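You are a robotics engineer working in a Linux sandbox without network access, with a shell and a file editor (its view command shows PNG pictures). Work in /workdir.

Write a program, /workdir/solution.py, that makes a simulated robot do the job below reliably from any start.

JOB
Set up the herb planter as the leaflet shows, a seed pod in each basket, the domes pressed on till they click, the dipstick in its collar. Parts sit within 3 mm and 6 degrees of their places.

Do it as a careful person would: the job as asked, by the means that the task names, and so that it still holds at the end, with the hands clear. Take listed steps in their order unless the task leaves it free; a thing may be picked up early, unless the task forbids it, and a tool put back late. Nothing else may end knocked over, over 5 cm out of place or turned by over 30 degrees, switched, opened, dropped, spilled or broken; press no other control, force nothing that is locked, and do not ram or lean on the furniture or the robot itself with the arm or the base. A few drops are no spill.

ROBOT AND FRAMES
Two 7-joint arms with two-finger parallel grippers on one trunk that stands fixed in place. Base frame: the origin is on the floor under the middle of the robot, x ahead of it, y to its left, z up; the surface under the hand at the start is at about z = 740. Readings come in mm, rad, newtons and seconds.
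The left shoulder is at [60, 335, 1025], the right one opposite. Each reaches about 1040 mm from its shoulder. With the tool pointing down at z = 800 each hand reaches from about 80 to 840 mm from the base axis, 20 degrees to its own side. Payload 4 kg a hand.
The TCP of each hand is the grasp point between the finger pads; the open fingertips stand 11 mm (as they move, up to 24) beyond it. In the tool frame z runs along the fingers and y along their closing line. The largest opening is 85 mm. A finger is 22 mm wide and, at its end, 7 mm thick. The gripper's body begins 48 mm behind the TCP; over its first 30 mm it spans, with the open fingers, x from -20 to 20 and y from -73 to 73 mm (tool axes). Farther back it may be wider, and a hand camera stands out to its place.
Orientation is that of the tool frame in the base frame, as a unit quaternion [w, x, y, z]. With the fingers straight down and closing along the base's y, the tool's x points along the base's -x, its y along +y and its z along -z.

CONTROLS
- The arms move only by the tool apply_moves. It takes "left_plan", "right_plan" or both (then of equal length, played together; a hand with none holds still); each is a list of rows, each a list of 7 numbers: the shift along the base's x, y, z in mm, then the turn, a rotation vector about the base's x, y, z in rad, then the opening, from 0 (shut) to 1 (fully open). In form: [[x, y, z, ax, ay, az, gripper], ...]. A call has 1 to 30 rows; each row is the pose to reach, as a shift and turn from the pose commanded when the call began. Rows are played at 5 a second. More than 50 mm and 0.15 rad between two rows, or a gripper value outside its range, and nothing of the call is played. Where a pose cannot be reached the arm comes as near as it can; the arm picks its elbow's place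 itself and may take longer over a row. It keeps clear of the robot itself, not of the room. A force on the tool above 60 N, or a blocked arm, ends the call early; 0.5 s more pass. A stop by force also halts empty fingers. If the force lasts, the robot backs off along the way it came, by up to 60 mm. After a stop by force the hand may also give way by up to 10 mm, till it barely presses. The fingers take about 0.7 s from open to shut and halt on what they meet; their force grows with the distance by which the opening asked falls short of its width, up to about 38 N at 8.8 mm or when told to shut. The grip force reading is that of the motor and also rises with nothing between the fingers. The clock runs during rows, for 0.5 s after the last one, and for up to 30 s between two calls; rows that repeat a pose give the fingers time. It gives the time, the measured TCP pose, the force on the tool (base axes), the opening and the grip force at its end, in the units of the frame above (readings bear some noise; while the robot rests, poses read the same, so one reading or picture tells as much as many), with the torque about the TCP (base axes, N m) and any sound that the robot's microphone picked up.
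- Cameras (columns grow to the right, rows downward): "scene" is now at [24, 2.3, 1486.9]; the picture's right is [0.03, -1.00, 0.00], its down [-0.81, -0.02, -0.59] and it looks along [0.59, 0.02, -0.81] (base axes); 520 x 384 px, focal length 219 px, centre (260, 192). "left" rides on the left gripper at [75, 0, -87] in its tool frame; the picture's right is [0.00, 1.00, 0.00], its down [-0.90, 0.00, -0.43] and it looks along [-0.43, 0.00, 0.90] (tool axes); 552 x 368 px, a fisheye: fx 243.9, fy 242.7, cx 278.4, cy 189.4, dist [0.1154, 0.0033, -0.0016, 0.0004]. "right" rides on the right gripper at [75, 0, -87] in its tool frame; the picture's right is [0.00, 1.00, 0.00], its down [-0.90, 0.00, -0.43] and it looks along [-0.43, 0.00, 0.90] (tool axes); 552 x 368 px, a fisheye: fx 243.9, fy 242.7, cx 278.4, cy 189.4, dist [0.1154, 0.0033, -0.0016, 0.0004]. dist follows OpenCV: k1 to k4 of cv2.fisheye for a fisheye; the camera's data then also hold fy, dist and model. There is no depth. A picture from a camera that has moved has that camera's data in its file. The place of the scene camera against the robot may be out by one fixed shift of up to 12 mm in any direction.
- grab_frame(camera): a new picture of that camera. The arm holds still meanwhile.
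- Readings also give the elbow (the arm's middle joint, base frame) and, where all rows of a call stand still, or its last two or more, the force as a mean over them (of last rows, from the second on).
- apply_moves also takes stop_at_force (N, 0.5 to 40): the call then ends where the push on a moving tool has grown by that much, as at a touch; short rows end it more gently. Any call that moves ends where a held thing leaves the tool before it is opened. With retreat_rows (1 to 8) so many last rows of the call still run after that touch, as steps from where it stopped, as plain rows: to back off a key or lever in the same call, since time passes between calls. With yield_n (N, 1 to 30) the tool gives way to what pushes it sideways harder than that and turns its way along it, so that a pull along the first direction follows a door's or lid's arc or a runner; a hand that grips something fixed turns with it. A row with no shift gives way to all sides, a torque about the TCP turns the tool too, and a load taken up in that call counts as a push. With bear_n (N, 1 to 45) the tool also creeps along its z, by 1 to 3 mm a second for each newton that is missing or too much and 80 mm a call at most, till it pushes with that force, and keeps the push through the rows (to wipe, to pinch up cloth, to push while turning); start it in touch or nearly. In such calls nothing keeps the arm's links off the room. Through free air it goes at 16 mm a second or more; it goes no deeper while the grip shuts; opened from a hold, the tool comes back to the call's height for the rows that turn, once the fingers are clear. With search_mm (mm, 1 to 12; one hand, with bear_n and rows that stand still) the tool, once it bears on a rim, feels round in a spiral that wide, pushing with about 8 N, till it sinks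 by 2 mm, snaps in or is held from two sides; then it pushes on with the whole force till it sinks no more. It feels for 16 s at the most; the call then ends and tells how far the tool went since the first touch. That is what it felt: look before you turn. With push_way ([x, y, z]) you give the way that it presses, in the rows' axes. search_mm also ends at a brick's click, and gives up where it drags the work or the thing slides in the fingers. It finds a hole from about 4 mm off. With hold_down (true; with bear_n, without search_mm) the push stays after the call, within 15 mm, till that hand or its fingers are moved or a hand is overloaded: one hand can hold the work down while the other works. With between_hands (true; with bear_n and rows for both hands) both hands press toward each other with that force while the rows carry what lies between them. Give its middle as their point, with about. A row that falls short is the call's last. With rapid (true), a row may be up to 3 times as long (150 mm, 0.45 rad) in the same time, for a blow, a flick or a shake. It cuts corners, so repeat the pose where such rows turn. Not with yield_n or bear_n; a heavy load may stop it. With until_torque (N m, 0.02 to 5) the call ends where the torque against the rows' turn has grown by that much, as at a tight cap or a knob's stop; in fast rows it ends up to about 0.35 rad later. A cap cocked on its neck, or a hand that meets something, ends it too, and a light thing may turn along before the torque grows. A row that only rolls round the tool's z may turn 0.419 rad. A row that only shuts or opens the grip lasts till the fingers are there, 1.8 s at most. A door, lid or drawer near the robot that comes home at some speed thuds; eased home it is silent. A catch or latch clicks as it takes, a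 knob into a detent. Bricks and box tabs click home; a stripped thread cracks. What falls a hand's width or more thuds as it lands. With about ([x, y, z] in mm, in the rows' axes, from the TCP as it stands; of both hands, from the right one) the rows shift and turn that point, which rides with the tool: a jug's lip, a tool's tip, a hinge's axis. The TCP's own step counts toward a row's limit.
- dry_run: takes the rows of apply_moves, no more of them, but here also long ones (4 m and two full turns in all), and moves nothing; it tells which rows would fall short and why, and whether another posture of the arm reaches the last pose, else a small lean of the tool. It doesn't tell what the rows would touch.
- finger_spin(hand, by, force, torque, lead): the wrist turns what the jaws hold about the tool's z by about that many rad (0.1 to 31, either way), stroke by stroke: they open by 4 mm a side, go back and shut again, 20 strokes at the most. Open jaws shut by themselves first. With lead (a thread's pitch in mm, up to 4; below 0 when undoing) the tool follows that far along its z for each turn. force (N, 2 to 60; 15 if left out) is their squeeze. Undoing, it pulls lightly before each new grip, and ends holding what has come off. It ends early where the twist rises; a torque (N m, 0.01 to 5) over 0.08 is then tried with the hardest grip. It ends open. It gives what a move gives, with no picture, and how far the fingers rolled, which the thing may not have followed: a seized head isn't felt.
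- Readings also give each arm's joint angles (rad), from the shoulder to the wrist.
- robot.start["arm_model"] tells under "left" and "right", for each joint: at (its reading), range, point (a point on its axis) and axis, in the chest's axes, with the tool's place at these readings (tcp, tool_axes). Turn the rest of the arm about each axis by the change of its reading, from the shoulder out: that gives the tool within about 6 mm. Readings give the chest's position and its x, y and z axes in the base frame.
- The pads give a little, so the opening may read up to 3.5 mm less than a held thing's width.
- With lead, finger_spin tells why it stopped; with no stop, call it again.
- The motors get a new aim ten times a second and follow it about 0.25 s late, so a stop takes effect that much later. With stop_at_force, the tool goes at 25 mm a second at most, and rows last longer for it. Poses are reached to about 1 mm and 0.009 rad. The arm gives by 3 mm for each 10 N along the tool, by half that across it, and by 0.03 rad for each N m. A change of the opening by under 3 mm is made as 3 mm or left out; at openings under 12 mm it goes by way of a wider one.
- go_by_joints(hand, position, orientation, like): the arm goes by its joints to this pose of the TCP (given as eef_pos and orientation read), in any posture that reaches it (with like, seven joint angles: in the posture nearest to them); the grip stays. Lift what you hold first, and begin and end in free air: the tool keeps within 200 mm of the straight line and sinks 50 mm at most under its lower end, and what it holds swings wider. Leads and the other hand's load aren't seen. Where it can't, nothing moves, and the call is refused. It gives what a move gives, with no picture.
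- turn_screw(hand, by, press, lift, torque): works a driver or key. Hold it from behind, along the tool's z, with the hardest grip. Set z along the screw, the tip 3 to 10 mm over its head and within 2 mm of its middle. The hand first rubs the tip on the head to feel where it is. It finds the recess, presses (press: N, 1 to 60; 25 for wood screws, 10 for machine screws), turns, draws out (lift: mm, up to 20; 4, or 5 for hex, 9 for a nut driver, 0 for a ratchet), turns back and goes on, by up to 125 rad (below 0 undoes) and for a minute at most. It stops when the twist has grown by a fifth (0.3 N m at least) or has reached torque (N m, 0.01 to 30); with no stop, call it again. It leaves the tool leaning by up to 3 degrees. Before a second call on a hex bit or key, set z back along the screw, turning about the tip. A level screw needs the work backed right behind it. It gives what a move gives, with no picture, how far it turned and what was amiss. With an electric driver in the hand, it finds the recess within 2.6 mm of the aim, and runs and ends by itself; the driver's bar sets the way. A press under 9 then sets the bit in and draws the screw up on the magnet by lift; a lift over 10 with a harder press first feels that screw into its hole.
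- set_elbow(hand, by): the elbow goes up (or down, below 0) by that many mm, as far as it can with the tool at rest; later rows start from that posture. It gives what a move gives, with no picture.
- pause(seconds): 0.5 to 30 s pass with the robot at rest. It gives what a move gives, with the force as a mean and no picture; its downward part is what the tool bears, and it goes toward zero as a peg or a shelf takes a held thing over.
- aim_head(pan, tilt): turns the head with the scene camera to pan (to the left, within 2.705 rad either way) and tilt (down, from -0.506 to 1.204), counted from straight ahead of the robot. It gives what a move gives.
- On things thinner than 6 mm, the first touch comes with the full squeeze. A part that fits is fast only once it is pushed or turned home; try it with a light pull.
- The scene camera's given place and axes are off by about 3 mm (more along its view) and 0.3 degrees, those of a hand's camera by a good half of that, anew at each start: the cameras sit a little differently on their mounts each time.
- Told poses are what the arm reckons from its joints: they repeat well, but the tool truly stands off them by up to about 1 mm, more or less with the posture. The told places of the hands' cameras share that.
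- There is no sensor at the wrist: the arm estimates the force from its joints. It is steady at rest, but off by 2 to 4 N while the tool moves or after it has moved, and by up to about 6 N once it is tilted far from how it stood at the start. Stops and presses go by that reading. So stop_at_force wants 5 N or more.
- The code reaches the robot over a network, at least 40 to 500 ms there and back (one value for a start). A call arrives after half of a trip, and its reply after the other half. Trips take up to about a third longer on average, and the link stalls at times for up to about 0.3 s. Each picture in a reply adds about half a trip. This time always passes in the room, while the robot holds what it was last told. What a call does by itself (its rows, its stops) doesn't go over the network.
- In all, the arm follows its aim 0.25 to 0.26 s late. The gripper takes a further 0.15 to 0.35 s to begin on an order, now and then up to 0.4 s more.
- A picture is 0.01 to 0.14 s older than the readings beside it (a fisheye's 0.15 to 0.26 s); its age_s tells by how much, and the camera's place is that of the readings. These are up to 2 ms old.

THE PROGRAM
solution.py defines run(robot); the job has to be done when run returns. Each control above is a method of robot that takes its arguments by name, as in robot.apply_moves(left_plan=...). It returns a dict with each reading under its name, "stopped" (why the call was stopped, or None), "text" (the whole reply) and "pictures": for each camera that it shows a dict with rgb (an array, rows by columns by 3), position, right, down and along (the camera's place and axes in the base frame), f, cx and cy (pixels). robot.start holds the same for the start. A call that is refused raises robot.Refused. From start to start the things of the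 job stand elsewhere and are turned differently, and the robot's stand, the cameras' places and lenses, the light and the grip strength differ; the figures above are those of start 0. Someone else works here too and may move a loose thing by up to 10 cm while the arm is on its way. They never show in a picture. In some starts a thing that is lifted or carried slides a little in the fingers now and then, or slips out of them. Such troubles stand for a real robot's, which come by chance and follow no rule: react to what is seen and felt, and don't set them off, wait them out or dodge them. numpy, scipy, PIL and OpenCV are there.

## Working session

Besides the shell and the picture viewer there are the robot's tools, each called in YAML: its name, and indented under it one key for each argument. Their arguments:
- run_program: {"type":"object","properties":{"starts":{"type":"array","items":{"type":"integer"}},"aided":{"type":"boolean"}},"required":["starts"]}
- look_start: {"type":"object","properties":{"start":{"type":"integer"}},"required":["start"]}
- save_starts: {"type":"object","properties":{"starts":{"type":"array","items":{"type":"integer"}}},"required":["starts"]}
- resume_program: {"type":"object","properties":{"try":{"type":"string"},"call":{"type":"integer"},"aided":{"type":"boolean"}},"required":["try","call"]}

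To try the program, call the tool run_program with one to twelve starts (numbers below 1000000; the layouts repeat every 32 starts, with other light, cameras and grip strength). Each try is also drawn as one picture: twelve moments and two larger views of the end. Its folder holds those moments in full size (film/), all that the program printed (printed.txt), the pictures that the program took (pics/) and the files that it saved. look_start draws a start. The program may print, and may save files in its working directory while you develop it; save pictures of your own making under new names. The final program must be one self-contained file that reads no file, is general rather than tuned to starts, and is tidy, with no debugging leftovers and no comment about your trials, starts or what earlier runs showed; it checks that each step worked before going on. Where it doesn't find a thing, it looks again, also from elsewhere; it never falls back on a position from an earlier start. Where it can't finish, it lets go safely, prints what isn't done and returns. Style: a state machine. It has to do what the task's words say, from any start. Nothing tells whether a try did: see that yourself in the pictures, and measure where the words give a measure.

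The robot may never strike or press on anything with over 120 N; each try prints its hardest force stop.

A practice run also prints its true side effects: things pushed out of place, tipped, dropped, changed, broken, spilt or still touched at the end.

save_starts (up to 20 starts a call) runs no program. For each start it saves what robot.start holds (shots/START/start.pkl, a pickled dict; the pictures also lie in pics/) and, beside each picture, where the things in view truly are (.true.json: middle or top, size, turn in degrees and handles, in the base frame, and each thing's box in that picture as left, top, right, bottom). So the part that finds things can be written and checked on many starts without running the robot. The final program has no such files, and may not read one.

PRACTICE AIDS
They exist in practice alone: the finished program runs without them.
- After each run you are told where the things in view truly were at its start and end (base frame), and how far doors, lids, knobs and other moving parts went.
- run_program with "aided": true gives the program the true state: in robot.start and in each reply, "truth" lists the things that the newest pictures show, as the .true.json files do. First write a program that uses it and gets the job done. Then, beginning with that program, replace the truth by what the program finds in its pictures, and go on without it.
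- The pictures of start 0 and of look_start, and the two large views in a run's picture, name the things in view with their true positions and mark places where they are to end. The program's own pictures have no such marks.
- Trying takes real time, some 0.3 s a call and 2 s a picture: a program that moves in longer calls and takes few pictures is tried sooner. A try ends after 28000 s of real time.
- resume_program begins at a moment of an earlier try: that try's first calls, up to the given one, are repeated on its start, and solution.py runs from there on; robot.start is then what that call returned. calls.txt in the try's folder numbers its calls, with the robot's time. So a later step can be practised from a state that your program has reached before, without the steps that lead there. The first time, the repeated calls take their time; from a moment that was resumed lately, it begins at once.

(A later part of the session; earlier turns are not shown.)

```bash
cd /workdir && cat src/p2_zfind.py src/p3_arm.py
```

```text
# ---------------------------------------------------------------- finding things

CELL = 3.0
GRID = np.stack(np.meshgrid(np.arange(*WORK_X, CELL), np.arange(*WORK_Y, CELL), indexing='ij'), axis=-1)
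TONE = {'tank': 'white', 'deck': 'green', 'basket': 'dark', 'pod': 'dark', 'dipstick': 'red', 'dome': 'clear'}
MIDDLE = {'tank': 35.0, 'deck': 13.0, 'basket': 36.0, 'pod': 34.0, 'dipstick': 83.0, 'dome': 19.0, 'holder': 25.0}
FALLEN = {'basket': (76.6, 180), 'pod': (87.2, 180), 'dipstick': (84.8, 180), 'dome': (90, 135, 180)}
IN_HOLDER = 5.0


@dataclass(eq=False)
class Thing:
    kind: str
    pose: Pose
    score: float = 1.0

    @property
    def middle(self):
        return self.pose.at([0, 0, MIDDLE[self.kind]])

    @property
    def points(self):
        return self.pose.at(np.vstack(BODIES[self.kind]))

    @property
    def upright(self):
        return self.pose.lean < 20


def resting(kind, place, lean=0.0, heading=0.0, ground=TABLE):
    """The pose of a thing that rests with its middle over this place; its top leans toward the heading."""
    thing = Thing(kind, Pose(R=turn('z', heading) @ turn('y', lean)))
    shift = np.r_[np.asarray(place)[:2] - thing.middle[:2], ground - thing.points[:, 2].min()]
    return thing.pose.shifted(shift)


def plan_view(view, tone, height):
    """The tone's share on a level plane, and where the view shows that plane."""
    points = np.dstack([GRID, np.full(GRID.shape[:2], height)])
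    rays = points - view.camera.p
    steep = np.hypot(rays[..., 0], rays[..., 1]) < -1.5 * rays[..., 2]
    pixels = view.project(points)
    return sample(view.share[tone], pixels), sample(view.free, pixels) * steep.astype(np.float32)


def disc(radius):
    size = 2 * int(radius / CELL) + 1
    return cv2.getStructuringElement(cv2.MORPH_ELLIPSE, (size, size))


def mean_within(kernel, share, shown):
    """The mean share under the kernel, and how much of the kernel is shown."""
    kernel = kernel.astype(np.float32)
    weight = cv2.filter2D(shown, -1, kernel, borderType=cv2.BORDER_CONSTANT)
    return cv2.filter2D(share * shown, -1, kernel, borderType=cv2.BORDER_CONSTANT) / (weight + 1e-3), weight / kernel.sum()


def find_box(kind, views):
    """Finds the tank, or the deck wherever it lies."""
    found = []
    for height in (70,) if kind == 'tank' else (16, 16 + DECK_ON_TANK):
        shares, shown = np.array([plan_view(view, TONE[kind], TABLE + height) for view in views]).transpose(1, 0, 2, 3)
        share = np.where(shown > 0.9, shares, 1).min(axis=0).astype(np.float32)
        shown = (shown.max(axis=0) > 0.9).astype(np.float32)
        offsets = (np.indices((121, 121)).transpose(1, 2, 0) - 60) * CELL
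        peaks = []
        for yaw in range(0, 180, 6):
            out = (np.abs(offsets @ turn('z', yaw)[:2, :2]) - [150, 48]).max(axis=2)
            kernel = (out < 0) / np.sum(out < 0) - (abs(out - 14) < 10) / np.sum(abs(out - 14) < 10)
            match = cv2.filter2D((share - 0.5) * shown, -1, kernel, borderType=cv2.BORDER_CONSTANT)
            peaks.append((match.max(), yaw, *GRID.reshape(-1, 2)[match.argmax()]))
        _, yaw, x, y = max(peaks)
        guess = Pose([x, y, TABLE + height - (70 if kind == 'tank' else 16)], turn('z', yaw))
        found.append(fit(SHAPES[kind], guess, views, freedom(8, 0, 4), rounds=4))
    best = max(found, key=lambda result: result.support)
    return Thing(kind, best.pose, best.support) if best.support > 0.4 else None


def spots(views, tone, height):
    """Places at which one of the views shows a patch of this tone."""
    places = []
    for view in views:
        share, shown = plan_view(view, tone, height)
        if tone == 'clear':
            shown = shown * (1 - cv2.dilate(plan_view(view, 'dark', height)[0], disc(4)))
        inner, amount = mean_within(disc({'dark': 13, 'red': 8, 'clear': 18}[tone]), share, shown)
        if tone == 'clear':
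            ring = disc(42) - np.pad(disc(30), 4)
            inner = 3.6 * (inner - mean_within(ring, share, shown)[0])
        match = cv2.GaussianBlur(inner * (amount > 0.6), (0, 0), 2)
        places += list(GRID[(match > 0.4) & (match == cv2.dilate(match, disc(20)))])
    return places


def likeness(kind, pose, views):
    """How well the colours within a thing's outline suit it, from 0 to 1."""
    marks = []
    for view in views:
        inside = view.region([pose.at(piece.points) for piece in SHAPES[kind] if piece.tone != 'white'])
        near = cv2.dilate(inside.astype(np.uint8), np.ones((9, 9), np.uint8)).astype(bool) & ~inside & (view.free > 0)
        inside &= view.free > 0
        if inside.sum() < 40 or near.sum() < 20:
            continue
        share = view.share[TONE[kind]]
        if kind == 'dome':
            ground = (view.share['wood'] + view.share['green'])[near].mean()
            mark = ramp(np.median(share[inside]) - np.median(share[near]), 0.03, 0.15) * ramp(ground, 0.2, 0.6)
        else:
            mark = ramp(share[inside].mean(), 0.2, 0.6)
        marks.append((mark, inside.sum()))
    return float(np.average([mark for mark, _ in marks], weights=[size for _, size in marks])) if marks else 0.0


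def try_pose(kind, guess, views, slide, turning=15):
    """Fits a resting part near the guess and scores it."""
    fallen = guess.lean > 20
    shape = [CAP] if kind == 'dipstick' and not fallen else SHAPES[kind]
    basis = freedom(slide, 0, turning if fallen else 0)
    found = fit(shape, guess, views, basis, pivot=Thing(kind, guess).middle)
    score = found.support * min(1.0, found.points / 30)
    return Thing(kind, found.pose, score * likeness(kind, found.pose, views) if score > 0.35 else 0.0)


def identify(kinds, place, views, ground=TABLE, fallen=False):
    """The part and resting pose that explain the pictures best at this place."""
    point = np.array([[place[0], place[1], ground + 25]])
    views = sorted((view for view in views if view.sees(point)[0]), key=lambda view: gap(view.camera.p, place))[:4]
    guesses = [(kind, resting(kind, place, ground=ground + IN_HOLDER * (kind == 'dipstick'))) for kind in kinds]
    if fallen:
        guesses += [(kind, resting(kind, place, lean, heading, ground)) for kind in kinds for lean in FALLEN[kind]
                    for heading in (range(0, 360, 30) if lean < 180 else [0])]
    things = [try_pose(kind, guess, views, 10) for kind, guess in guesses]
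    return max(things, key=lambda thing: thing.score + 0.03 * thing.upright)


def find_parts(views, wanted, kinds, fallen=()):
    """The parts of these kinds on the table, at the places for which wanted is true."""
    things = []
    for tone, rivals, standing, lying in (('dark', ('basket', 'pod'), 32, 16), ('red', ('dipstick',), 88, 11),
                                          ('clear', ('dome',), 19, 22)):
        if not set(rivals) & set(kinds):
            continue
        places = [(place, False) for place in spots(views, tone, TABLE + standing)]
        if set(rivals) & set(fallen):
            places += [(place, True) for place in spots(views, tone, TABLE + lying)]
        tried = []
        for place, down in places:
            explained = any(gap(place, thing.middle) < 28 and thing.score > 0.7 for thing in things)
            if wanted(place) and not explained and all(gap(place, other) > 12 or down != flag for other, flag in tried):
                tried.append((place, down))
                things.append(identify(rivals, place, views, fallen=down))
    parts = []
    for thing in sorted(things, key=lambda thing: -thing.score):
        if thing.score > 0.4 and wanted(thing.middle) and all(gap(thing.middle, other.middle) > 24 for other in parts):
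            parts.append(thing)
    return parts


def footprint_gap(pose, points):
    """How far points lie outside the footprint of the tank or deck at this pose; below 0 inside."""
    out = np.abs((np.asarray(points)[..., :2] - pose.p[:2]) @ turn('z', pose.yaw)[:2, :2]) - [150, 48]
    return np.linalg.norm(np.maximum(out, 0), axis=-1) + np.minimum(out.max(axis=-1), 0)


class Clutter:
    """Where the table is taken by large things that have no part in the job."""

    def __init__(self, views, boxes):
        shares, shown = np.array([plan_view(view, 'wood', TABLE) for view in views]).transpose(1, 0, 2, 3)
        taken = (shares * shown).max(axis=0) < 0.5
        for box in boxes:
            taken &= footprint_gap(box.pose, GRID) > 35
        taken = cv2.morphologyEx(taken.astype(np.uint8), cv2.MORPH_OPEN, disc(30))
        self.distance = (cv2.distanceTransform(1 - taken, cv2.DIST_L2, 5) - cv2.distanceTransform(taken, cv2.DIST_L2, 5)) * CELL

    def gap(self, points):
        cells = np.round((np.asarray(points)[..., :2] - GRID[0, 0]) / CELL).astype(int)
        cells = np.clip(cells, 0, np.array(self.distance.shape) - 1)
        return self.distance[cells[..., 0], cells[..., 1]]


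# ---------------------------------------------------------------- the arms

SHOULDER = {hand: np.array([60.0, 335.0 * side, 1025.0]) for hand, side in SIDE.items()}
REST_JOINTS = [0.0, 0.4, 0.0, 1.6, 0.0, 1.0, 0.0]
FULL_OPENING = 85.0
TOUCH = 7.0


class Trouble(Exception):
    """A step did not go as meant."""


class Dropped(Trouble):
    """The held part has left the fingers."""


def tool_turn(heading, slant):
    """Fingers down and slanted toward the heading, with the camera on the far side."""
    return turn('z', heading) @ turn('y', -slant) @ np.diag([1.0, -1.0, -1.0])


def heading_of(pose):
    return bearing(pose.R[:, 1]) + 90


def wrist_roll(hand, pose):
    """The tool's heading, counted from the direction in which the arm is stretched."""
    return wrap(heading_of(pose) - bearing(pose.p - SHOULDER[hand]))


def rotation_between(start, end):
    return Rotation.from_matrix(end @ start.T).as_rotvec()


class Arm:
    """One arm, with its gripper and its camera. aim is the pose last commanded."""

    def __init__(self, robot, hand, sounds):
        self.robot, self.hand, self.sounds = robot, hand, sounds
        self.reading = robot.start
        self.aim = self.pose
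        self.opening = FULL_OPENING
        self.holding = False
        picture = robot.start['pictures'][hand]
        self.mount = self.pose.inverse() @ Pose(picture['position'], self.camera_turn(picture))
        self.rest = Pose([480, 480 * SIDE[hand], 1000], tool_turn(-30 * SIDE[hand], 10))

    @property
    def pose(self):
        w, x, y, z = self.reading[f'{self.hand}_orientation']
        return Pose(self.reading[f'{self.hand}_eef_pos'], Rotation.from_quat([x, y, z, w]).as_matrix())

    @property
    def width(self):
        return self.reading[f'{self.hand}_gripper_width']

    @staticmethod
    def camera_turn(picture):
        return Rotation.from_matrix(np.array([picture['right'], picture['down'], picture['along']]).T).as_matrix()

    def call(self, control, **arguments):
        """Uses a control, and tells whether it was stopped."""
        self.reading = getattr(self.robot, control)(**arguments)
        self.sounds.append(str(self.reading.get('heard', '')))
        stopped = self.reading['stopped']
        if stopped:
            self.aim = self.pose
        if self.holding and (self.width < self.opening + 0.6 or 'left the tool' in (stopped or '')):
            self.holding = False
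            raise Dropped('the part slipped out of the fingers')
        return bool(stopped)

    def path(self, start, goal, step, angle=0.13):
        """Poses from start to goal. The heading turns the way that doesn't wind up the wrist."""
        first, last = (bearing(pose.p - SHOULDER[self.hand]) + wrist_roll(self.hand, pose) for pose in (start, goal))
        level = turn('z', -first) @ start.R
        nod = rotation_between(level, turn('z', -last) @ goal.R)
        sweep = np.hypot(np.radians(last - first), np.linalg.norm(nod))
        count = int(max(np.linalg.norm(goal.p - start.p) / step, sweep / angle)) + 1
        return [Pose(start.p + t * (goal.p - start.p),
                     turn('z', first + t * (last - first)) @ Rotation.from_rotvec(t * nod).as_matrix() @ level)
                for t in np.arange(1, count + 1) / count]

    def plan(self, poses):
        rows = [[*(pose.p - self.aim.p), *rotation_between(self.aim.R, pose.R), self.opening / FULL_OPENING] for pose in poses]
        return {f'{self.hand}_plan': np.array(rows).tolist()}

    def play(self, poses, **options):
        plan = self.plan(poses)
        self.aim = poses[-1]
        return self.call('apply_moves', **plan, **options)

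    def reaches(self, route):
        poses = [pose for start, goal in zip([self.aim] + route, route) for pose in self.path(start, goal, 200, 0.7)]
        try:
            return 'fall short' not in self.robot.dry_run(**self.plan(poses))['text']
        except self.robot.Refused:
            return False

    def move(self, goal, step=40):
        """Goes to a pose through free air."""
        for _ in range(3):
            poses = self.path(self.aim, goal, step)
            for first in range(0, len(poses), 20):
                if self.play(poses[first:first + 20]):
                    raise Trouble(self.reading['stopped'])
            if np.linalg.norm(self.pose.p - goal.p) < 3 and np.linalg.norm(rotation_between(self.pose.R, goal.R)) < 0.03:
                return
            self.aim = self.pose
        raise Trouble(f'the {self.hand} arm does not reach its goal')

    def trim(self, goal):
        """Goes to a pose close by, allowing for what the arm now stands off its aim."""
        self.move(Pose(self.aim.p + goal.p - self.pose.p, goal.R @ self.pose.R.T @ self.aim.R), step=15)

    def lower(self, height):
        """Goes straight down to this height of the TCP or to a touch, and gives the height still missing."""
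        start = self.aim
        if self.play(self.path(start, start.shifted((height - self.pose.p[2]) * UP), 8), stop_at_force=TOUCH):
            self.aim = start.shifted((self.pose.p[2] - start.p[2]) * UP)
        return self.pose.p[2] - height

    def lift(self, height):
        self.move(self.aim.shifted(height * UP), step=25)

    def grip(self, opening):
        self.holding, self.opening = False, opening
        self.play([self.aim] * 3)

    def press(self, force):
        self.play([self.aim] * 7, bear_n=force, push_way=[0, 0, -1])
        self.aim = self.pose

    def unfold(self):
        """Takes up the rest pose in the posture from which the whole table is in reach."""
        x, y, z, w = Rotation.from_matrix(self.rest.R).as_quat()
        self.call('go_by_joints', hand=self.hand, position=self.rest.p.tolist(), orientation=[w, x, y, z], like=REST_JOINTS)
        self.aim = self.pose

    def wound_up(self):
        return np.abs(np.subtract(self.reading[f'{self.hand}_joint angles'], REST_JOINTS)).max() > 1.5

    def snapshot(self):
        """A picture taken at rest, with the tool's pose."""
        self.call('pause', seconds=0.5)
        picture = self.robot.grab_frame(camera=self.hand)['pictures'][self.hand]
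        return picture, Pose(self.pose.p, self.camera_turn(picture) @ self.mount.R.T)

    def view(self, picture, tool):
        view = View(picture, tool @ self.mount, [tool.at(block) for block in gripper_blocks(self.width)])
        view.tool = tool
        return view

    def look(self):
        return self.view(*self.snapshot())

    def calibrate(self, pictures):
        """Measures by the fingertips in its pictures where the camera truly sits on the hand."""
        views = [View(picture, self.mount, gripper_blocks(self.width)[2:]) for picture in pictures]
        found = fit(finger_pads(self.width), Pose(), views, freedom(2.5, 3.5))
        if found.support > 0.3:
            self.mount = self.mount.shifted(-found.pose.p)
```

```bash
cd /workdir && cat src/p4_plan.py
```

```text
# ---------------------------------------------------------------- the table and the planning of grasps

@dataclass(frozen=True)
class Handling:
    """How a kind of part is held and seated. Heights count from the part's foot."""
    grip: float  # height at which it is gripped
    depth: float  # how far behind the fingertips
    width: float  # its width there
    wide: float  # opening to take it
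    shut: float  # opening asked to hold it
    slant: float  # slant of the tool that shows it best
    seat: float  # height of its foot when seated, over the deck's foot
    entry: float  # height over the seat at which it enters the planter
    release: float  # height over the seat at which it is let go
    play: float  # how well it has to be aimed


HANDLING = {
    'deck': Handling(30, 7, 26, 46, 15, 30, 0, 9, -1.5, 0.5),
    'basket': Handling(44.5, 7, 47, 66, 43, 10, -28, 44, 8, 1.2),
    'pod': Handling(53, 10, 28, 48, 25, 10, -24, 51, 12, 1.2),
    'dipstick': Handling(84, 8, 22, 44, 16, 10, -39, 75, 3, 0.4),
    'dome': Handling(18, 8, 44, 62, 40, 30, 18, 22, -0.5, 0.4),
}
STEPS = {'deck': (0.0,), 'basket': SLOTS, 'pod': SLOTS, 'dipstick': (0.0,), 'dome': SLOTS}
HEADINGS = np.arange(-180, 180, 15)
LEAST_ROOM = 1.5
CLUTTER_SLACK = 25.0  # the clutter's map also holds the ground that it hides


@functools.lru_cache
def hand_points(opening):
    """Points on the fingers, the gripper's body, the camera and the wrist, in the tool frame."""
    camera = np.array(list(itertools.product((45, 100), (-28, 28), (-125, -74))), float)
    blocks = [(block[:, None] + block).reshape(-1, 3) / 2 for block in gripper_blocks(opening) + [camera]]
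    body = lathe((40, -80), (42, -110), (45, -150), (48, -200), (50, -255), (50, -310), steps=12)
    return np.unique(np.vstack(blocks + [body]), axis=0)


def strain(hand, tool):
    """How awkward a tool pose is for the arm; infinite if it is out of reach."""
    upper, fore = 420.0, 314.0
    wrist = tool.at([0, 0, -310]) - SHOULDER[hand]
    span, roll = np.linalg.norm(wrist), wrist_roll(hand, tool)
    if not 290 < span < 722 or abs(roll) > 140:
        return np.inf
    out = wrist / span
    over = UP - out * out[2]
    foot = (upper ** 2 + span ** 2 - fore ** 2) / (2 * span)
    elbow = out * foot + over / np.linalg.norm(over) * np.sqrt(upper ** 2 - foot ** 2)
    bend = np.degrees(np.arccos(np.clip((wrist - elbow) @ tool.axis / fore, -1, 1)))
    return (max(0, 25 - bend) / 5 + max(0, bend - 100) / 3 + max(0, span - 675) / 8 + max(0, 340 - span) / 15
            + abs(roll + 30 * SIDE[hand]) / 60)


class Obstacles:
    """Things as upright prisms with rounded outlines, for measuring the room that a hand has."""

    def __init__(self, things, clutter):
        self.clutter, rows = clutter, []
        for thing in things:
            box = thing.kind in ('tank', 'deck')
            yaw = thing.pose.yaw if box else bearing(thing.pose.axis)
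            for number, body in enumerate(BODIES[thing.kind]):
                points = thing.pose.at(body) @ turn('z', yaw)
                low, high = points.min(axis=0), points.max(axis=0)
                half = (high - low)[:2] / 2
                radius = 0 if box and number == 0 else half.min()
                rows.append([*(turn('z', yaw) @ (low + high) / 2)[:2], np.radians(yaw), *(half - radius), radius, high[2]])
        self.prisms = np.array(rows)
        self.top = self.prisms[:, -1].max()

    def room(self, points):
        """The least distance of the points from the clutter, from the table and from each thing near them."""
        low = points[points[:, 2] < self.top + 15]
        rooms = [self.clutter.gap(points[points[:, 2] < TABLE + 270]).min(initial=99), points[:, 2].min() - TABLE]
        if len(low):
            near = np.linalg.norm(self.prisms[:, :2] - low[:, :2].mean(axis=0), axis=1) < 300
            x, y, yaw, a, b, radius, top = self.prisms[near].T[..., None]
            dx, dy, dz = low[:, 0] - x, low[:, 1] - y, low[:, 2] - top
            u, v = np.abs(dx * np.cos(yaw) + dy * np.sin(yaw)) - a, np.abs(dy * np.cos(yaw) - dx * np.sin(yaw)) - b
            out = np.hypot(np.maximum(u, 0), np.maximum(v, 0)) + np.minimum(np.maximum(u, v), 0) - radius
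            rooms += list(np.where(dz > 0, np.hypot(np.maximum(out, 0), dz), np.maximum(out, dz)).min(axis=1))
        return np.array(rooms)

    def cost(self, points):
        rooms = self.room(points)
        if rooms[0] < -CLUTTER_SLACK or rooms[1:].min() < LEAST_ROOM:
            return np.inf
        return float(np.sum(np.maximum(13 - np.delete(rooms, 1), 0) ** 2) / 12)


@dataclass
class Scene:
    """What is known of the table."""
    tank: Thing = None
    clutter: Clutter = None
    holder: Thing = None
    planter: Pose = None  # the deck's frame once it lies on the tank
    loose: list = field(default_factory=list)
    seated: dict = field(default_factory=dict)  # (kind, slot): offset from its place, in the planter's frame

    def __post_init__(self):
        self.planter = Pose()

    def seat(self, kind, slot):
        """The pose of a part in its place."""
        offset = self.seated.get(('basket', slot), (0, 0)) if kind in ('pod', 'dome') else (0, 0)
        return self.planter @ Pose([slot + offset[0], offset[1], HANDLING[kind].seat])

    def set_planter(self, pose):
        self.planter = Pose([*pose.p[:2], TABLE + DECK_ON_TANK], turn('z', pose.yaw))
        self.tank = Thing('tank', self.planter.shifted(-DECK_ON_TANK * UP))

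    def missing(self, kind):
        return [slot for slot in STEPS[kind] if (kind, slot) not in self.seated]

    def built(self):
        return [self.tank] + [Thing(kind, self.seat(kind, slot)) for kind, slot in self.seated]

    def boxes(self):
        return [self.tank] + [thing for thing in self.loose if thing.kind == 'deck']

    def obstacles(self, but=None):
        things = self.built() + self.loose + [self.holder] * (self.holder is not None)
        return Obstacles([thing for thing in things if thing is not but], self.clutter)

    def open_table(self, place):
        return self.clutter.gap(place) > 6 and all(footprint_gap(box.pose, place) > 4 for box in self.boxes())

    def masked(self, view):
        view = copy.copy(view)
        view.mask([thing.pose.at(body) for thing in self.built() + self.boxes()[1:] for body in BODIES[thing.kind]])
        return view


def straighten(axis):
    """The least turn that takes an axis to the vertical."""
    return Rotation.align_vectors([UP], [axis])[0].as_matrix()


def load_points(kind, hold):
    return hold.at(np.vstack(BODIES[kind])[::4])


def raised(tool, points, level):
    """The tool pose, shifted so that the lowest of these points of its frame is at this level."""
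    return tool.shifted((level - tool.at(points)[:, 2].min()) * UP)


@dataclass
class Grasp:
    cost: float
    hand: str
    tool: Pose
    hold: Pose  # the part in the tool frame
    slant: float  # angle between the fingers and the part's axis


def grasp_pose(thing, heading, slant):
    """The tool pose that takes a part; heading and slant count from the part's axis."""
    handling = HANDLING[thing.kind]
    R = straighten(thing.pose.axis).T @ tool_turn(heading, slant)
    tool = Pose(thing.pose.at([0, 0, handling.grip]) - R[:, 2] * (fingertip(handling.width) - handling.depth), R)
    shortfall = TABLE + 2.5 - tool.at(hand_points(handling.width))[:, 2].min()
    return tool.shifted(np.clip(shortfall, 0, 5) * UP)


def grasps(thing, obstacles):
    """All ways to take a part where it is, the best first."""
    handling, found = HANDLING[thing.kind], []
    if thing.kind == 'deck':
        ways = itertools.product((thing.pose.yaw - 90, thing.pose.yaw + 90), (30, 20, 40))
    elif thing.upright:
        ways = itertools.product(HEADINGS, (0, 10, 20, 30, 40))
    else:
        ways = itertools.product(bearing(thing.pose.axis) + HEADINGS, range(-180, 180, 10))
    for heading, slant in ways:
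        tool = grasp_pose(thing, heading, slant)
        hold = tool.inverse() @ thing.pose
        load = load_points(thing.kind, hold)
        if tool.axis[2] > -0.45 or abs(tool.R[2, 1]) > 0.5 or np.any((load[:, 2] < -40) & (np.abs(load[:, 0]) < 36)):
            continue
        high = raised(tool, np.vstack([load, hand_points(handling.wide)]), obstacles.top + 20)
        strains = {hand: strain(hand, tool) + strain(hand, high) for hand in HANDS}
        if min(strains.values()) < np.inf:
            cost = (obstacles.cost(tool.at(np.vstack([hand_points(handling.wide), hand_points(handling.width)])))
                    + abs(slant - handling.slant) / (3 if handling.slant == 30 else 10) + 10 * abs(tool.R[2, 1]))
            found += [Grasp(cost + strains[hand], hand, tool, hold, slant) for hand in HANDS if cost + strains[hand] < np.inf]
    return sorted(found, key=lambda grasp: grasp.cost)


def releases(kind, hand, hold, goal, obstacles, rises):
    """All tool poses that bring a held part to its goal, with their costs, the best first."""
    handling, found = HANDLING[kind], []
    points = hand_points(handling.width + 11)
    for spin in (0, 180) if kind == 'deck' else HEADINGS:
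        tool = goal @ Pose(R=turn('z', spin)) @ hold.inverse()
        high = raised(tool, np.vstack([load_points(kind, hold), points]), obstacles.top + 20)
        cost = strain(hand, tool) + strain(hand, high)
        if cost < np.inf:
            cost, rise = min((cost + obstacles.cost(tool.shifted(rise * UP).at(points)) + 1.4 * (rise - rises[0]), rise) for rise in rises)
            found += [(cost, tool.shifted(rise * UP))] * bool(cost < np.inf)
    return sorted(found, key=lambda option: option[0])


@dataclass
class Errand:
    """One part's way from where it is to its seat or, with no slot, to a better pose on the table."""
    cost: float
    thing: Thing
    grasp: Grasp
    slot: float
    goal: Pose
    release: Pose


def seatings(scene, kind, hand, hold, slot, obstacles):
    least = HANDLING[kind].release
    rises = [least + extra for extra in ((0,) if least < 0 else (0, 4, 8))]
    return releases(kind, hand, hold, scene.seat(kind, slot), obstacles, rises)


def errands(scene, things):
    """The ways to seat one of these parts, the best first."""
    found = []
    for thing in things:
        obstacles, options = scene.obstacles(but=thing), {}
        for grasp in grasps(thing, obstacles):
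            for slot in scene.missing(thing.kind) if -50 <= grasp.slant <= 80 else ():
                key = grasp.hand, grasp.slant, slot
                if key not in options:
                    options[key] = seatings(scene, thing.kind, grasp.hand, grasp.hold, slot, obstacles)[:2]
                found += [Errand(grasp.cost + cost + gap(grasp.tool.p, release.p) / 100, thing, grasp, slot,
                                 scene.seat(thing.kind, slot), release) for cost, release in options[key]]
    return sorted(found, key=lambda errand: errand.cost)
```

```bash
cd /workdir && cat src/p5_job.py dev/harness.py
```

```text
# ---------------------------------------------------------------- the job

SURVEY = ((420, 380), (690, 380), (690, 110), (420, 110))
SECOND_SURVEY = ((330, 560), (560, 570), (780, 500), (790, 240), (560, 250), (560, 0), (340, 230))
STAND_BACK = {'deck': 110.0}
MOST_SETBACKS = 10


class Job:
    """The state machine. Each state is a method that does its step, checks it and returns the next state."""

    def __init__(self, robot):
        self.robot, self.sounds = robot, []
        self.arms = {hand: Arm(robot, hand, self.sounds) for hand in HANDS}
        self.arm = self.arms['left']
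        self.scene = Scene()
        self.errand = self.hold = None
        self.clicked = set()
        self.setbacks = 0

    def run(self):
        state = self.prepare
        while state:
            try:
                state = state()
            except (Trouble, self.robot.Refused) as trouble:
                state = self.after_setback(trouble)

    def after_setback(self, trouble):
        print(f'Setback: {trouble}')
        self.setbacks += 1
        if self.setbacks > MOST_SETBACKS:
            return self.finish if self.setbacks == MOST_SETBACKS + 1 else None
        return self.search if isinstance(trouble, Dropped) else self.back_off

    # ---- moving about

    @property
    def kind(self):
        return self.errand.thing.kind

    @property
    def handling(self):
        return HANDLING[self.kind]

    def bulk(self):
        """Points on the hand and on what it holds, in the tool frame."""
        points = hand_points(self.arm.opening)
        return np.vstack([points, load_points(self.kind, self.hold)]) if self.arm.holding else points

    def drawn_in(self, tool, bulk):
        """The tool pose, drawn toward the robot till the hand can turn clear of the clutter."""
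        points = tool.at(bulk)
        sweep = np.linalg.norm((points - tool.p)[points[:, 2] < TABLE + 250, :2], axis=1).max(initial=0)
        while self.scene.clutter.gap(tool.p) < min(sweep, 160) and tool.p[0] > 650:
            tool = tool.shifted([-20, 0, 0])
        return tool

    def travel(self, goal, opening=None):
        """Rises over everything on the table and goes to a pose over the goal."""
        arm, bulk = self.arm, self.bulk()
        level = self.scene.obstacles().top + 20
        start, end = (pose.shifted(max(0, raised(pose, bulk, level).p[2] - pose.p[2]) * UP) for pose in (arm.aim, goal))
        if start.p[2] > arm.aim.p[2] + 2:
            arm.move(start, step=30)
        arm.opening = arm.opening if opening is None else opening
        route = [start, end]
        if gap(start.p, end.p) > 70 or np.linalg.norm(rotation_between(start.R, end.R)) > 0.3:
            leave, arrive = self.drawn_in(start, bulk), self.drawn_in(end, bulk)
            dip = max(level - pose.at(bulk)[:, 2].min() for pose in arm.path(leave, arrive, 50))
            route[1:1] = [pose.shifted((dip if dip > 6 else 0) * UP) for pose in (leave, arrive)]
        for pose in route[1:-1]:
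            if min(np.linalg.norm(pose.p - other.p) for other in (start, end)) > 1:
                arm.move(pose)
        arm.move(end)

    def park(self):
        if np.linalg.norm(self.arm.aim.p - self.arm.rest.p) > 5:
            self.travel(self.arm.rest)
        if self.arm.wound_up():
            self.arm.unfold()

    def use(self, hand):
        if self.arm.hand != hand:
            self.park()
            self.arm = self.arms[hand]

    def look_from(self, place, height=350.0):
        """Takes a view with the camera over this place, at this height over the table."""
        options = []
        for hand, swing, slant in itertools.product(HANDS, (-60, -30, 0, 30, 60), (25, 35, 45)):
            R = tool_turn(bearing(np.asarray(place)[:2] - SHOULDER[hand][:2]) + swing, slant)
            tool = Pose(np.array([*place[:2], TABLE + height]) - R @ self.arms[hand].mount.p, R)
            while self.scene.clutter.gap(tool.p) < 70 and tool.p[0] > 650:
                tool = tool.shifted([-20, 0, 0])
            options.append((strain(hand, tool) + slant / 5 + 3 * (hand != self.arm.hand), len(options), hand, tool))
        cost, _, hand, tool = min(options)
        if cost == np.inf:
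            return []
        self.use(hand)
        self.travel(tool, FULL_OPENING)
        return [self.arm.look()]

    # ---- keeping track of things

    def note_parts(self, views, centre, radius, fallen=()):
        """Brings the list of loose parts up to date round a place, and gives those that were seen."""
        scene = self.scene
        views = [scene.masked(view) for view in views]
        kinds = [kind for kind in FALLEN if scene.missing(kind)]
        seen = find_parts(views, lambda place: gap(place, centre) < radius and scene.open_table(place), kinds, fallen)
        seen = [thing for thing in seen if thing.kind in kinds]
        unseen = [thing for thing in scene.loose if thing.kind != 'deck']
        noted, new = [], []
        for thing in seen:
            twins = [other for other in unseen if gap(other.middle, thing.middle) < 22]
            if not twins:
                new.append(thing)
            elif twins[0].kind == thing.kind and (twins[0].upright or thing.kind in fallen):
                twins[0].pose = thing.pose
                unseen.remove(twins[0])
                noted.append(twins[0])
        for thing in new:
            gone = [other for other in unseen if other.kind == thing.kind and gap(other.middle, centre) < radius]
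            if sum(other.kind == thing.kind for other in scene.loose) < len(scene.missing(thing.kind)):
                scene.loose.append(thing)
                noted.append(thing)
            elif gone and thing.score > 0.5:
                moved = min(gone, key=lambda other: gap(other.middle, thing.middle))
                moved.pose = thing.pose
                unseen.remove(moved)
                noted.append(moved)
        for thing in noted:
            if thing.kind == 'dipstick' and thing.upright:
                scene.holder = Thing('holder', Pose([*thing.pose.p[:2], TABLE]))
        return noted

    def track(self, thing, view, slide):
        """Fits a loose part close to where it was, and gives how far it has moved; None if it isn't there."""
        if thing.kind == 'deck':
            found = fit(SHAPES['deck'], thing.pose, [view], freedom(slide, 0, slide / 2))
            found = Thing('deck', found.pose, found.support)
        else:
            found = try_pose(thing.kind, thing.pose, [view], slide, turning=slide)
        if found.score < 0.45:
            return None
        moved = np.linalg.norm(found.points - thing.points, axis=1).max()
        thing.pose = found.pose
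        return moved

    def see_planter(self, view, slide=5.0):
        """Fits the deck on the tank, or the bare tank, and gives its frame as this view shows it."""
        scene = self.scene
        if scene.missing('deck'):
            found = fit(SHAPES['tank'], scene.tank.pose, [view], freedom(slide, 1.5, slide / 3))
            found.pose = found.pose.shifted(DECK_ON_TANK * UP)
        else:
            shape = [PLATE] + [hole for hole, slot in zip(HOLES, SLOTS) if slot in scene.missing('basket')]
            found = fit(shape, scene.planter, [view], freedom(slide, 1.0, slide / 3))
        if found.support < 0.5 or found.points < 40:
            return None
        scene.set_planter(found.pose)
        return found.pose

    def see_load(self, view):
        """Measures how the part sits in the fingers, and gives the view with the part left out."""
        pose = view.tool @ self.hold
        basis = freedom(2.5, 1.5, 4 if self.kind == 'deck' else 0, 0 if self.kind == 'dome' else 3)
        found = fit(SHAPES[self.kind], pose, [view], basis, pivot=pose.at([0, 0, self.handling.grip]))
        if found.support > 0.35:
            self.hold = view.tool.inverse() @ found.pose
        return view.without(SHAPES[self.kind], view.tool @ self.hold)

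    def see_seated(self, view, kind, slot, planter):
        """Fits a part in its seat, and gives its offset in the planter's frame; None if it isn't there."""
        place = [slot, 0, HANDLING[kind].seat]
        found = fit(SEATED_SHAPES[kind], planter @ Pose(place), [view], freedom(2.5, 4))
        return planter.local(found.pose.p) - place if found.support > 0.4 else None

    # ---- states

    def prepare(self):
        """Unfolds the arms, calibrates their cameras and takes stock of the table."""
        views = []
        for arm in self.arms.values():
            arm.unfold()
        for hand, arm in self.arms.items():
            shots = []
            for x, y in SURVEY:
                R = tool_turn(0, 25)
                arm.move(Pose([x, y * SIDE[hand], TABLE + 350] - R @ arm.mount.p, R))
                shots.append(arm.snapshot())
            arm.calibrate([picture for picture, _ in shots])
            views += [arm.view(*shot) for shot in shots]
            arm.move(arm.rest)
        tank, deck = find_box('tank', views), find_box('deck', views)
        if not tank or not deck:
            raise Trouble('the tank or the deck is not to be seen')
        self.scene = Scene(clutter=Clutter(views, [tank, deck]), loose=[deck])
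        self.scene.set_planter(tank.pose)
        self.note_parts(views, tank.pose.p, np.inf)
        return self.choose

    def choose(self):
        """Picks the next part in the leaflet's order, with the hand, the grasp and the seat for it."""
        scene = self.scene
        kind = next((kind for kind in STEPS if scene.missing(kind)), None)
        if kind is None:
            return self.finish
        things = [thing for thing in scene.loose if thing.kind == kind]
        if not things:
            raise Trouble(f'no {kind} is to be seen')
        options = sorted(errands(scene, things), key=lambda errand: errand.cost + 1.5 * (errand.grasp.hand != self.arm.hand))
        for errand in options[:25]:
            self.use(errand.grasp.hand)
            over = [pose.shifted(70 * UP) for pose in (errand.grasp.tool, errand.release)]
            if self.arm.reaches([over[0], errand.grasp.tool, over[0], over[1], errand.release]):
                self.errand = errand
                return self.approach
        raise Trouble(f'no {kind} can be taken')

    def approach(self):
        """Goes over the part and looks whether it and its neighbours are still where they were."""
        thing, grasp = self.errand.thing, self.errand.grasp
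        self.travel(grasp.tool, self.handling.wide)
        view = self.arm.look()
        before = thing.pose
        self.note_parts([view], thing.middle, 150)
        if self.track(thing, view, 6) is None:
            return self.look_again
        return self.choose if gap(before.p, thing.pose.p) > 10 else self.take

    def look_again(self):
        """Looks from higher up for a part that is no longer at its place."""
        thing = self.errand.thing
        for shift in ([0, 0, 0], [-90, 90, 0], [-90, -90, 0]):
            views = self.look_from(thing.middle + shift, 300)
            if thing.kind == 'deck':
                found = find_box('deck', views)
                if found:
                    thing.pose = found.pose
                    return self.choose
            elif thing in self.note_parts(views, thing.middle, 200):
                return self.choose
        self.scene.loose.remove(thing)
        raise Trouble(f'the {thing.kind} is gone')

    def take(self):
        """Comes down round the part, looking on the way, and grips it."""
        arm, thing, grasp, handling = self.arm, self.errand.thing, self.errand.grasp, self.handling
        first = thing.pose
        for _ in range(4):
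            tool = thing.pose @ grasp.hold.inverse()
            arm.move(raised(tool, self.bulk(), thing.points[:, 2].max() + 10), step=25)
            moved = self.track(thing, arm.look(), 5)
            if moved is None:
                return self.look_again
            if gap(first.p, thing.pose.p) > 8:
                return self.choose
            if moved < 2:
                break
        tool = thing.pose @ grasp.hold.inverse()
        arm.trim(Pose([*tool.p[:2], arm.pose.p[2]], tool.R))
        if arm.lower(tool.p[2]) > 3:
            raise Trouble(f'the fingers met something on the way to the {thing.kind}')
        view = arm.look()
        moved = self.track(thing, view, 2)
        if moved is None or moved > 3.5:
            raise Trouble(f'the {thing.kind} is not between the fingers')
        arm.grip(handling.shut)
        if not max(handling.width - 3.5, handling.shut + 0.8) < arm.width < handling.width + 3.5:
            arm.grip(handling.wide)
            raise Trouble(f'the grip on the {thing.kind} failed')
        self.hold = view.tool.inverse() @ thing.pose
        self.hold = self.hold.shifted([0, -self.hold.at([0, 0, handling.grip])[1], 0])
        self.scene.loose.remove(thing)
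        arm.holding = True
        return self.carry

    def seating_pose(self, planter, rise):
        """The tool pose that holds the part straight and this high over its seat."""
        R = self.errand.release.R
        R = straighten(R @ self.hold.axis) @ R
        if self.kind == 'deck':
            R = turn('z', wrap(planter.yaw - bearing(R @ self.hold.R[:, 0]), 180)) @ R
        return Pose(self.scene.seat(self.kind, self.errand.slot).p + rise * UP - R @ self.hold.p, R)

    def carry(self):
        """Carries the part to just before its seat, where the camera shows both, and measures them."""
        for back in (STAND_BACK.get(self.kind, 55.0), 110.0, 160.0):
            tool = self.seating_pose(self.scene.planter, 0)
            self.travel(tool.shifted(turn('z', heading_of(tool)) @ [-back, 0, 0]))
            view = self.see_load(self.arm.look())
            planter = self.see_planter(view) or self.see_planter(view, 20)
            if planter:
                break
        else:
            raise Trouble('the planter is not to be seen')
        if self.kind == 'dome':
            found = fit(FLANGE, planter @ Pose([self.errand.slot, 0, HANDLING['basket'].seat]), [view], freedom(1.5))
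            if found.support > 0.5:
                self.scene.seated['basket', self.errand.slot] = planter.local(found.pose.p)[:2] - [self.errand.slot, 0]
        return self.insert

    def insert(self):
        """Lines the part up over its seat by eye and lowers it. Where it catches, it tries again close by."""
        arm, handling, scene = self.arm, self.handling, self.scene
        rise = (self.errand.release @ self.errand.grasp.hold).p[2] - self.errand.goal.p[2]
        self.travel(self.seating_pose(scene.planter, 0))
        for dx, dy in ((0, 0), (0, 0), (1, 0), (-1, 0), (0, 1), (0, -1)):
            nudge = turn('z', heading_of(arm.aim)) @ [1.2 * dx, 1.2 * dy, 0]
            arm.move(self.seating_pose(scene.planter, handling.entry + 6).shifted(nudge), step=15)
            for _ in range(3):
                self.see_load(arm.look())
                tool = self.seating_pose(scene.planter, handling.entry + 4).shifted(nudge)
                foot = load_points(self.kind, self.hold)[:8]
                error = np.linalg.norm((tool.at(foot) - arm.pose.at(foot))[:, :2], axis=1).max()
                if error > handling.play:
                    arm.trim(tool)
                if error < 1 + handling.play:
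                    break
            self.sounds.clear()
            if arm.lower(self.seating_pose(scene.planter, rise).p[2]) < 4.5:
                return self.release
        raise Trouble(f'the {self.kind} does not go into its seat')

    def release(self):
        """Lets go and looks whether the part sits."""
        arm, scene, slot = self.arm, self.scene, self.errand.slot
        arm.grip(self.handling.width + 11)
        scene.seated[self.kind, slot] = np.zeros(2)
        self.travel(arm.aim)
        view = arm.look()
        planter = self.see_planter(view, 3) or scene.planter
        offset = planter.p - scene.planter.p if self.kind == 'deck' else self.see_seated(view, self.kind, slot, planter)
        self.note('seated', offset)
        self.setbacks = 0
        return self.press if self.kind == 'dome' else self.choose

    def press(self):
        """Presses the dome on with the shut fingers till it clicks."""
        slot, obstacles = self.errand.slot, self.scene.obstacles()
        top = self.scene.seat('dome', slot).at([0, 0, 37])
        options = []
        for hand, heading, slant in itertools.product(HANDS, HEADINGS, (0, 10, 20, 30)):
            R = tool_turn(heading, slant)
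            tool = Pose(top - R @ [-9 * (slant > 0), 0, fingertip(0)], R)
            swing = np.linalg.norm(rotation_between(self.arm.aim.R, R)) if hand == self.arm.hand else 8
            options.append((strain(hand, tool) + strain(hand, tool.shifted(30 * UP)) + slant / 4 + swing, len(options), hand, tool))
        _, _, hand, tool = min(options)
        self.use(hand)
        self.travel(tool, 0.0)
        self.arm.grip(0.0)
        self.arm.trim(tool.shifted(12 * UP))
        high = self.arm.lower(tool.p[2] - 3) - 3
        self.note('touch', high)
        for force in (28, 38, 45):
            if not any('snap' in sound for sound in self.sounds):
                self.arm.press(force)
        if any('snap' in sound for sound in self.sounds):
            self.clicked.add(slot)
        self.arm.lift(45)
        return self.choose

    def search(self):
        return self.finish

    def back_off(self):
        if self.arm.holding:
            self.travel(self.arm.aim)
            return self.carry
        self.travel(self.arm.aim)
        return self.choose

    def finish(self):
        self.park()
        undone = [f'{len(self.scene.missing(kind))} x {kind}' for kind in STEPS if self.scene.missing(kind)]
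        print('Not done: ' + ', '.join(undone) if undone else 'The planter is set up.', self.clicked)

    def note(self, *a):
        pass


def run(robot):
    Job(robot).run()


# ---- dev harness
import builtins, pickle, traceback, time as _time
_LOG = open('log.txt', 'w')
_print = builtins.print
def print(*a):
    _print(*a, file=_LOG, flush=True)
    if str(a[0]).startswith(('Not done', 'The planter', 'Setback', 'CRASH')): _print(*a)
np.set_printoptions(suppress=True, precision=1, linewidth=200)
_KIND = {'planter tank': 'tank', 'planter deck': 'deck', 'net basket': 'basket', 'peat seed pod': 'pod', 'water dipstick': 'dipstick', 'seedling dome': 'dome'}
_META = []
class Spy:
    def __init__(s, robot): s._r = robot; s.start = robot.start; s.Refused = robot.Refused; s.n = 0; s.truth = None; s.clock = 0; s.job = None; s.state = ''
    def __getattr__(s, name):
        def f(**kw):
            r = getattr(s._r, name)(**kw); s.n += 1
            s.clock = r.get('clock', s.clock)
            if r.get('truth') is not None: s.truth = r['truth']
            if name == 'grab_frame':
                a = s.job.arms[kw['camera']]
                _META.append(dict(n=s.n, tag=s.state, hand=a.hand, pos=list(r['pictures'][a.hand]['position']), tcp=a.pose.p, w=a.width, mount=(a.mount.p, a.mount.R), all=r.get('truth'),
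                                  kind=s.job.errand and s.job.kind, hold=s.job.hold and (s.job.hold.p, s.job.hold.R), holding=a.holding, planter=(s.job.scene.planter.p, s.job.scene.planter.R)))
                pickle.dump(_META, open('meta.pkl', 'wb'))
            odd = [str(r.get('heard') or ''), (r['stopped'] or '')[:70]] + [k + str(v)[:120] for k, v in r.items() if 'out of reach' in k or 'fall short' in k]
            if any(odd): print('   !', s.n, name, *odd)
            return r
        return f
def _truth(job, kind, place):
    ts = [t for t in (job.robot.truth or []) if _KIND.get(t['name']) == kind]
    return min(ts, key=lambda t: np.linalg.norm(np.array(t['centre']) - place)) if ts else None
def _wrap(name):
    f = getattr(Job, name)
    def g(self):
        r = self.robot; r.state = name; e = self.errand
        info = f'{e.thing.kind} at {e.thing.middle} lean {e.thing.pose.lean:.0f} {e.grasp.hand} head {wrap(heading_of(e.grasp.tool)):.0f}/{wrap(heading_of(e.release)):.0f} slant {e.grasp.slant} slot {e.slot} cost {e.cost:.1f}' if name == 'approach' else ''
        print(f'[{r.n} t{r.clock:.0f}] {name}', info)
        return f(self)
    g.__name__ = name
    setattr(Job, name, g)
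for _n in 'prepare choose approach look_again take carry insert release press search back_off finish put_down inspect reseat stock_take examine'.split():
    if hasattr(Job, _n): _wrap(_n)
def _trace(cls, name, show):
    f = getattr(cls, name)
    def g(self, *a, **k):
        out = f(self, *a, **k); print('    ', name, *show(self, out, *a)); return out
    setattr(cls, name, g)
_trace(Arm, 'lower', lambda s, o, h: ('short %.1f' % o, 'xy err', (s.pose.p - s.aim.p)[:2], 'F', s.reading[s.hand + '_ft_force']))
_trace(Arm, 'trim', lambda s, o, g: ('left', s.pose.p - g.p, np.degrees(rotation_between(g.R, s.pose.R))))
_trace(Arm, 'grip', lambda s, o, w: (w, '->', s.width))
_trace(Arm, 'press', lambda s, o, f: (f, s.pose.p))
_trace(Arm, 'calibrate', lambda s, o, p: (s.mount.p,))
_trace(Job, 'track', lambda s, o, t, v, sl: (t.kind, t.middle, o if o is None else round(o, 1)))
_trace(Job, 'note_parts', lambda s, o, *a: [' '.join('%s%s' % (t.kind[:3], t.middle[:2].round().astype(int)) + ('' if t.upright else 'L%d/%d' % (t.pose.lean, bearing(t.pose.axis))) for t in o)])
_trace(Job, 'see_planter', lambda s, o, *a: (o and (o.p, round(o.yaw, 2)), (lambda t: t and (t['centre'], t['yaw']))(_truth(s, 'tank', s.scene.tank.middle))))
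def _load(s, o, v):
    P = v.tool @ s.hold; t = _truth(s, s.kind, P.p)
    return ('grip pt', s.hold.at([0, 0, s.handling.grip]), 'foot', P.p, 'lean %.1f' % P.lean, 'yaw %.2f' % P.yaw if s.kind == 'deck' else '', t and (t['centre'], t['foot_top_z'][0], t['tilt'], t['yaw']))
_trace(Job, 'see_load', _load)
_trace(Job, 'see_seated', lambda s, o, v, k, sl, p: (k, sl, o, (lambda t: t and (t['centre'], t['foot_top_z'][0], t['tilt']))(_truth(s, k, s.scene.seat(k, sl).p + 30 * UP))))
Job.note = lambda s, *a: print('    ', *a)
def run(robot):
    spy = Spy(robot); job = Job(spy); spy.job = job
    if 'dev_hook' in globals(): dev_hook(job)
    try: job.run()
    except Exception: print('CRASH', traceback.format_exc()[-900:])
```

```bash
cd /workdir && ls runs/009_start1 && grep -n "approach pod" runs/009_start1/log.txt | head; awk '/approach pod/{f=1} f' runs/009_start1/log.txt | head -70 | cut -c1-220
```

```text
calls.txt
film
film.png
log.txt
meta.pkl
pics
printed.txt
solution.py
118:[171 t197] approach pod at [516.  -81.3 774. ] lean 0 right head 30/57 slant 10 slot -50.0 cost 8.0
142:[201 t225] approach pod at [ 596.9 -389.3  774. ] lean 0 right head 30/42 slant 10 slot -113.5 cost 8.4
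[171 t197] approach pod at [516.  -81.3 774. ] lean 0 right head 30/57 slant 10 slot -50.0 cost 8.0
     note_parts pod[516 -81]
     track pod [515.7 -81.1 774. ] 0.0
[174 t201] take 
     track pod [515.4 -81.  774. ] 0.4
     trim left [ 0.  -0.2 -0.8] [-0.  -0.1  0.1]
     lower short 0.4 xy err [0.1 0.4] F [-1.4, -1.3, 1.4]
     track pod [515.4 -81.2 774. ] 0.2
     grip 25 -> 28.4
[182 t209] carry 
     see_load grip pt [ 0.9  0.1 12.8] foot [ 573.2 -152.7  857.9] lean 1.1  ([573.0, -152.0, 889.0], 857.0, 0, -142.0)
     see_planter (array([605.2, -55.8, 801.2]), 87.06) ([604.0, -57.0, 775.0], -93.0)
[186 t212] insert 
     see_load grip pt [ 1.4  0.1 12.1] foot [ 606.6 -100.6  834.9] lean 5.8  ([603.0, -105.0, 865.0], 833.0, 1, -142.0)
     trim left [-0.1 -0.7  0.6] [-0.   0.2 -0.2]
     see_load grip pt [ 1.   0.2 12.5] foot [ 601.  -106.9  832. ] lean 1.4  ([600.0, -109.0, 863.0], 830.0, 5, -142.0)
     trim left [-0.4 -0.1 -0.1] [ 0.1  0.1 -0.2]
     lower short -0.4 xy err [0.3 0.3] F [-0.7, -1.9, 1.4]
[195 t221] release 
     grip 39 -> 38.8
     see_planter (array([605.5, -55.5, 800.6]), 87.01) ([604.0, -57.0, 775.0], -93.0)
     see_seated pod -50.0 [ 2.1 -0.2  4.1] ([602.0, -106.0, 809.0], 777.0, 0)
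     seated [ 2.1 -0.2  4.1]
[200 t225] choose 
[201 t225] approach pod at [ 596.9 -389.3  774. ] lean 0 right head 30/42 slant 10 slot -113.5 cost 8.4
     note_parts dip[ 715 -430] pod[ 549 -442] pod[ 596 -389]
     track pod [ 596.4 -389.1  774. ] 0.0
[204 t230] take 
     track pod [ 596.4 -389.   774. ] 0.1
     trim left [0.5 0.2 0. ] [0.  0.  0.1]
     lower short -0.6 xy err [ 0.4 -0.3] F [-0.2, -0.1, 3.3]
     track pod [ 596.2 -388.9  774. ] 0.2
     grip 25 -> 28.1
[212 t238] carry 
     see_load grip pt [ 0.7  0.3 12.7] foot [ 558.2 -205.9  858.6] lean 1.3  ([559.0, -206.0, 890.0], 858.0, 1, 157.0)
     see_planter (array([605.3, -56.3, 801. ]), 87.02) ([604.0, -57.0, 775.0], -93.0)
[216 t242] insert 
     see_load grip pt [ 1.   0.3 12.3] foot [ 603.7 -166.   834.9] lean 5.8  ([600.0, -170.0, 866.0], 834.0, 1, 157.0)
     trim left [-0.1  0.  -0.5] [-0.3 -0.  -0.1]
     see_load grip pt [ 1.   0.3 11.8] foot [ 602.3 -165.1  833.1] lean 5.8  ([598.0, -171.0, 864.0], 830.0, 5, 157.0)
     trim left [-0.  -0.  -0.1] [0.2 0.2 0.2]
     see_load grip pt [ 1.   0.3 11.3] foot [ 601.3 -164.   832.9] lean 6.3  ([596.0, -173.0, 863.0], 828.0, 11, 157.0)
     trim left [ 0.1 -0.1 -0.7] [ 0.  -0.1  0.1]
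   ! 228 apply_moves  stopped in row 3 (right hand): the force on the tool changed by as muc
     lower short 38.3 xy err [0.5 0.6] F [-0.6, 0.4, 0.9]
     see_load grip pt [ 1.8  0.  10.5] foot [ 601.6 -164.   834.9] lean 5.5  ([595.0, -176.0, 865.0], 829.0, 21, 156.0)
     trim left [-0.2 -0.2  0.2] [-0.1  0.4 -0.1]
     see_load grip pt [ 1.6 -0.1 10.2] foot [ 598.6 -167.7  832.3] lean 2.0  ([593.0, -179.0, 864.0], 828.0, 27, 156.0)
     trim left [ 0.7  0.5 -0.7] [-0.2 -0.2  0.2]
   ! 236 apply_moves  stopped in row 3 (right hand): the force on the tool changed by as muc
     lower short 38.7 xy err [1.1 0.7] F [-1.0, 0.2, 1.0]
     see_load grip pt [3.3 2.  9.2] foot [ 605.3 -165.7  834.8] lean 3.8  ([594.0, -179.0, 866.0], 830.0, 32, 155.0)
     trim left [ 0.6 -0.1  0.3] [ 0.1  0.4 -0.1]
     see_load grip pt [4.7 2.8 7. ] foot [ 603.9 -163.2  834.7] lean 5.1  ([591.0, -180.0, 865.0], 829.0, 35, 154.0)
     trim left [ 0.4 -0.2  0.2] [-0.2 -0.4  0.1]
     see_load grip pt [6.5 3.5 4.2] foot [ 606.  -164.8  834.4] lean 4.6  ([588.0, -183.0, 864.0], 830.0, 40, 154.0)
     trim left [-0.3 -0.  -0.2] [0.3 0.2 0.1]
   ! 247 apply_moves  stopped in row 6 (right hand): the force on the tool changed by as muc
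     lower short 16.4 xy err [0.9 0.3] F [0.8, 0.1, -0.3]
     see_load grip pt [6.5 3.5 4.2] foot [ 598.6 -170.3  834.4] lean 0.1  ([580.0, -189.0, 872.0], 847.0, 74, 143.0)
   ! 251 apply_moves  stopped in row 6 (right hand): the force on the tool changed by as muc
     lower short 13.1 xy err [0.4 0.3] F [0.7, 0.6, 1.1]
     see_load grip pt [6.5 3.5 4.2] foot [ 599.  -168.9  834. ] lean 0.1  ([580.0, -187.0, 873.0], 850.0, 79, 141.0)
   ! 255 apply_moves  stopped in row 6 (right hand): the force on the tool changed by as muc
     lower short 12.5 xy err [0.4 0.2] F [0.6, -0.4, 2.1]
     see_load grip pt [6.5 3.5 4.2] foot [ 600.4 -170.   834.2] lean 0.1  ([581.0, -188.0, 874.0], 854.0, 85, 139.0)
   ! 259 apply_moves  stopped in row 6 (right hand): the force on the tool changed by as muc
     lower short 11.1 xy err [0.2 0.4] F [1.0, -0.6, 1.4]
Setback: the pod does not go into its seat
[259 t280] back_off 
```

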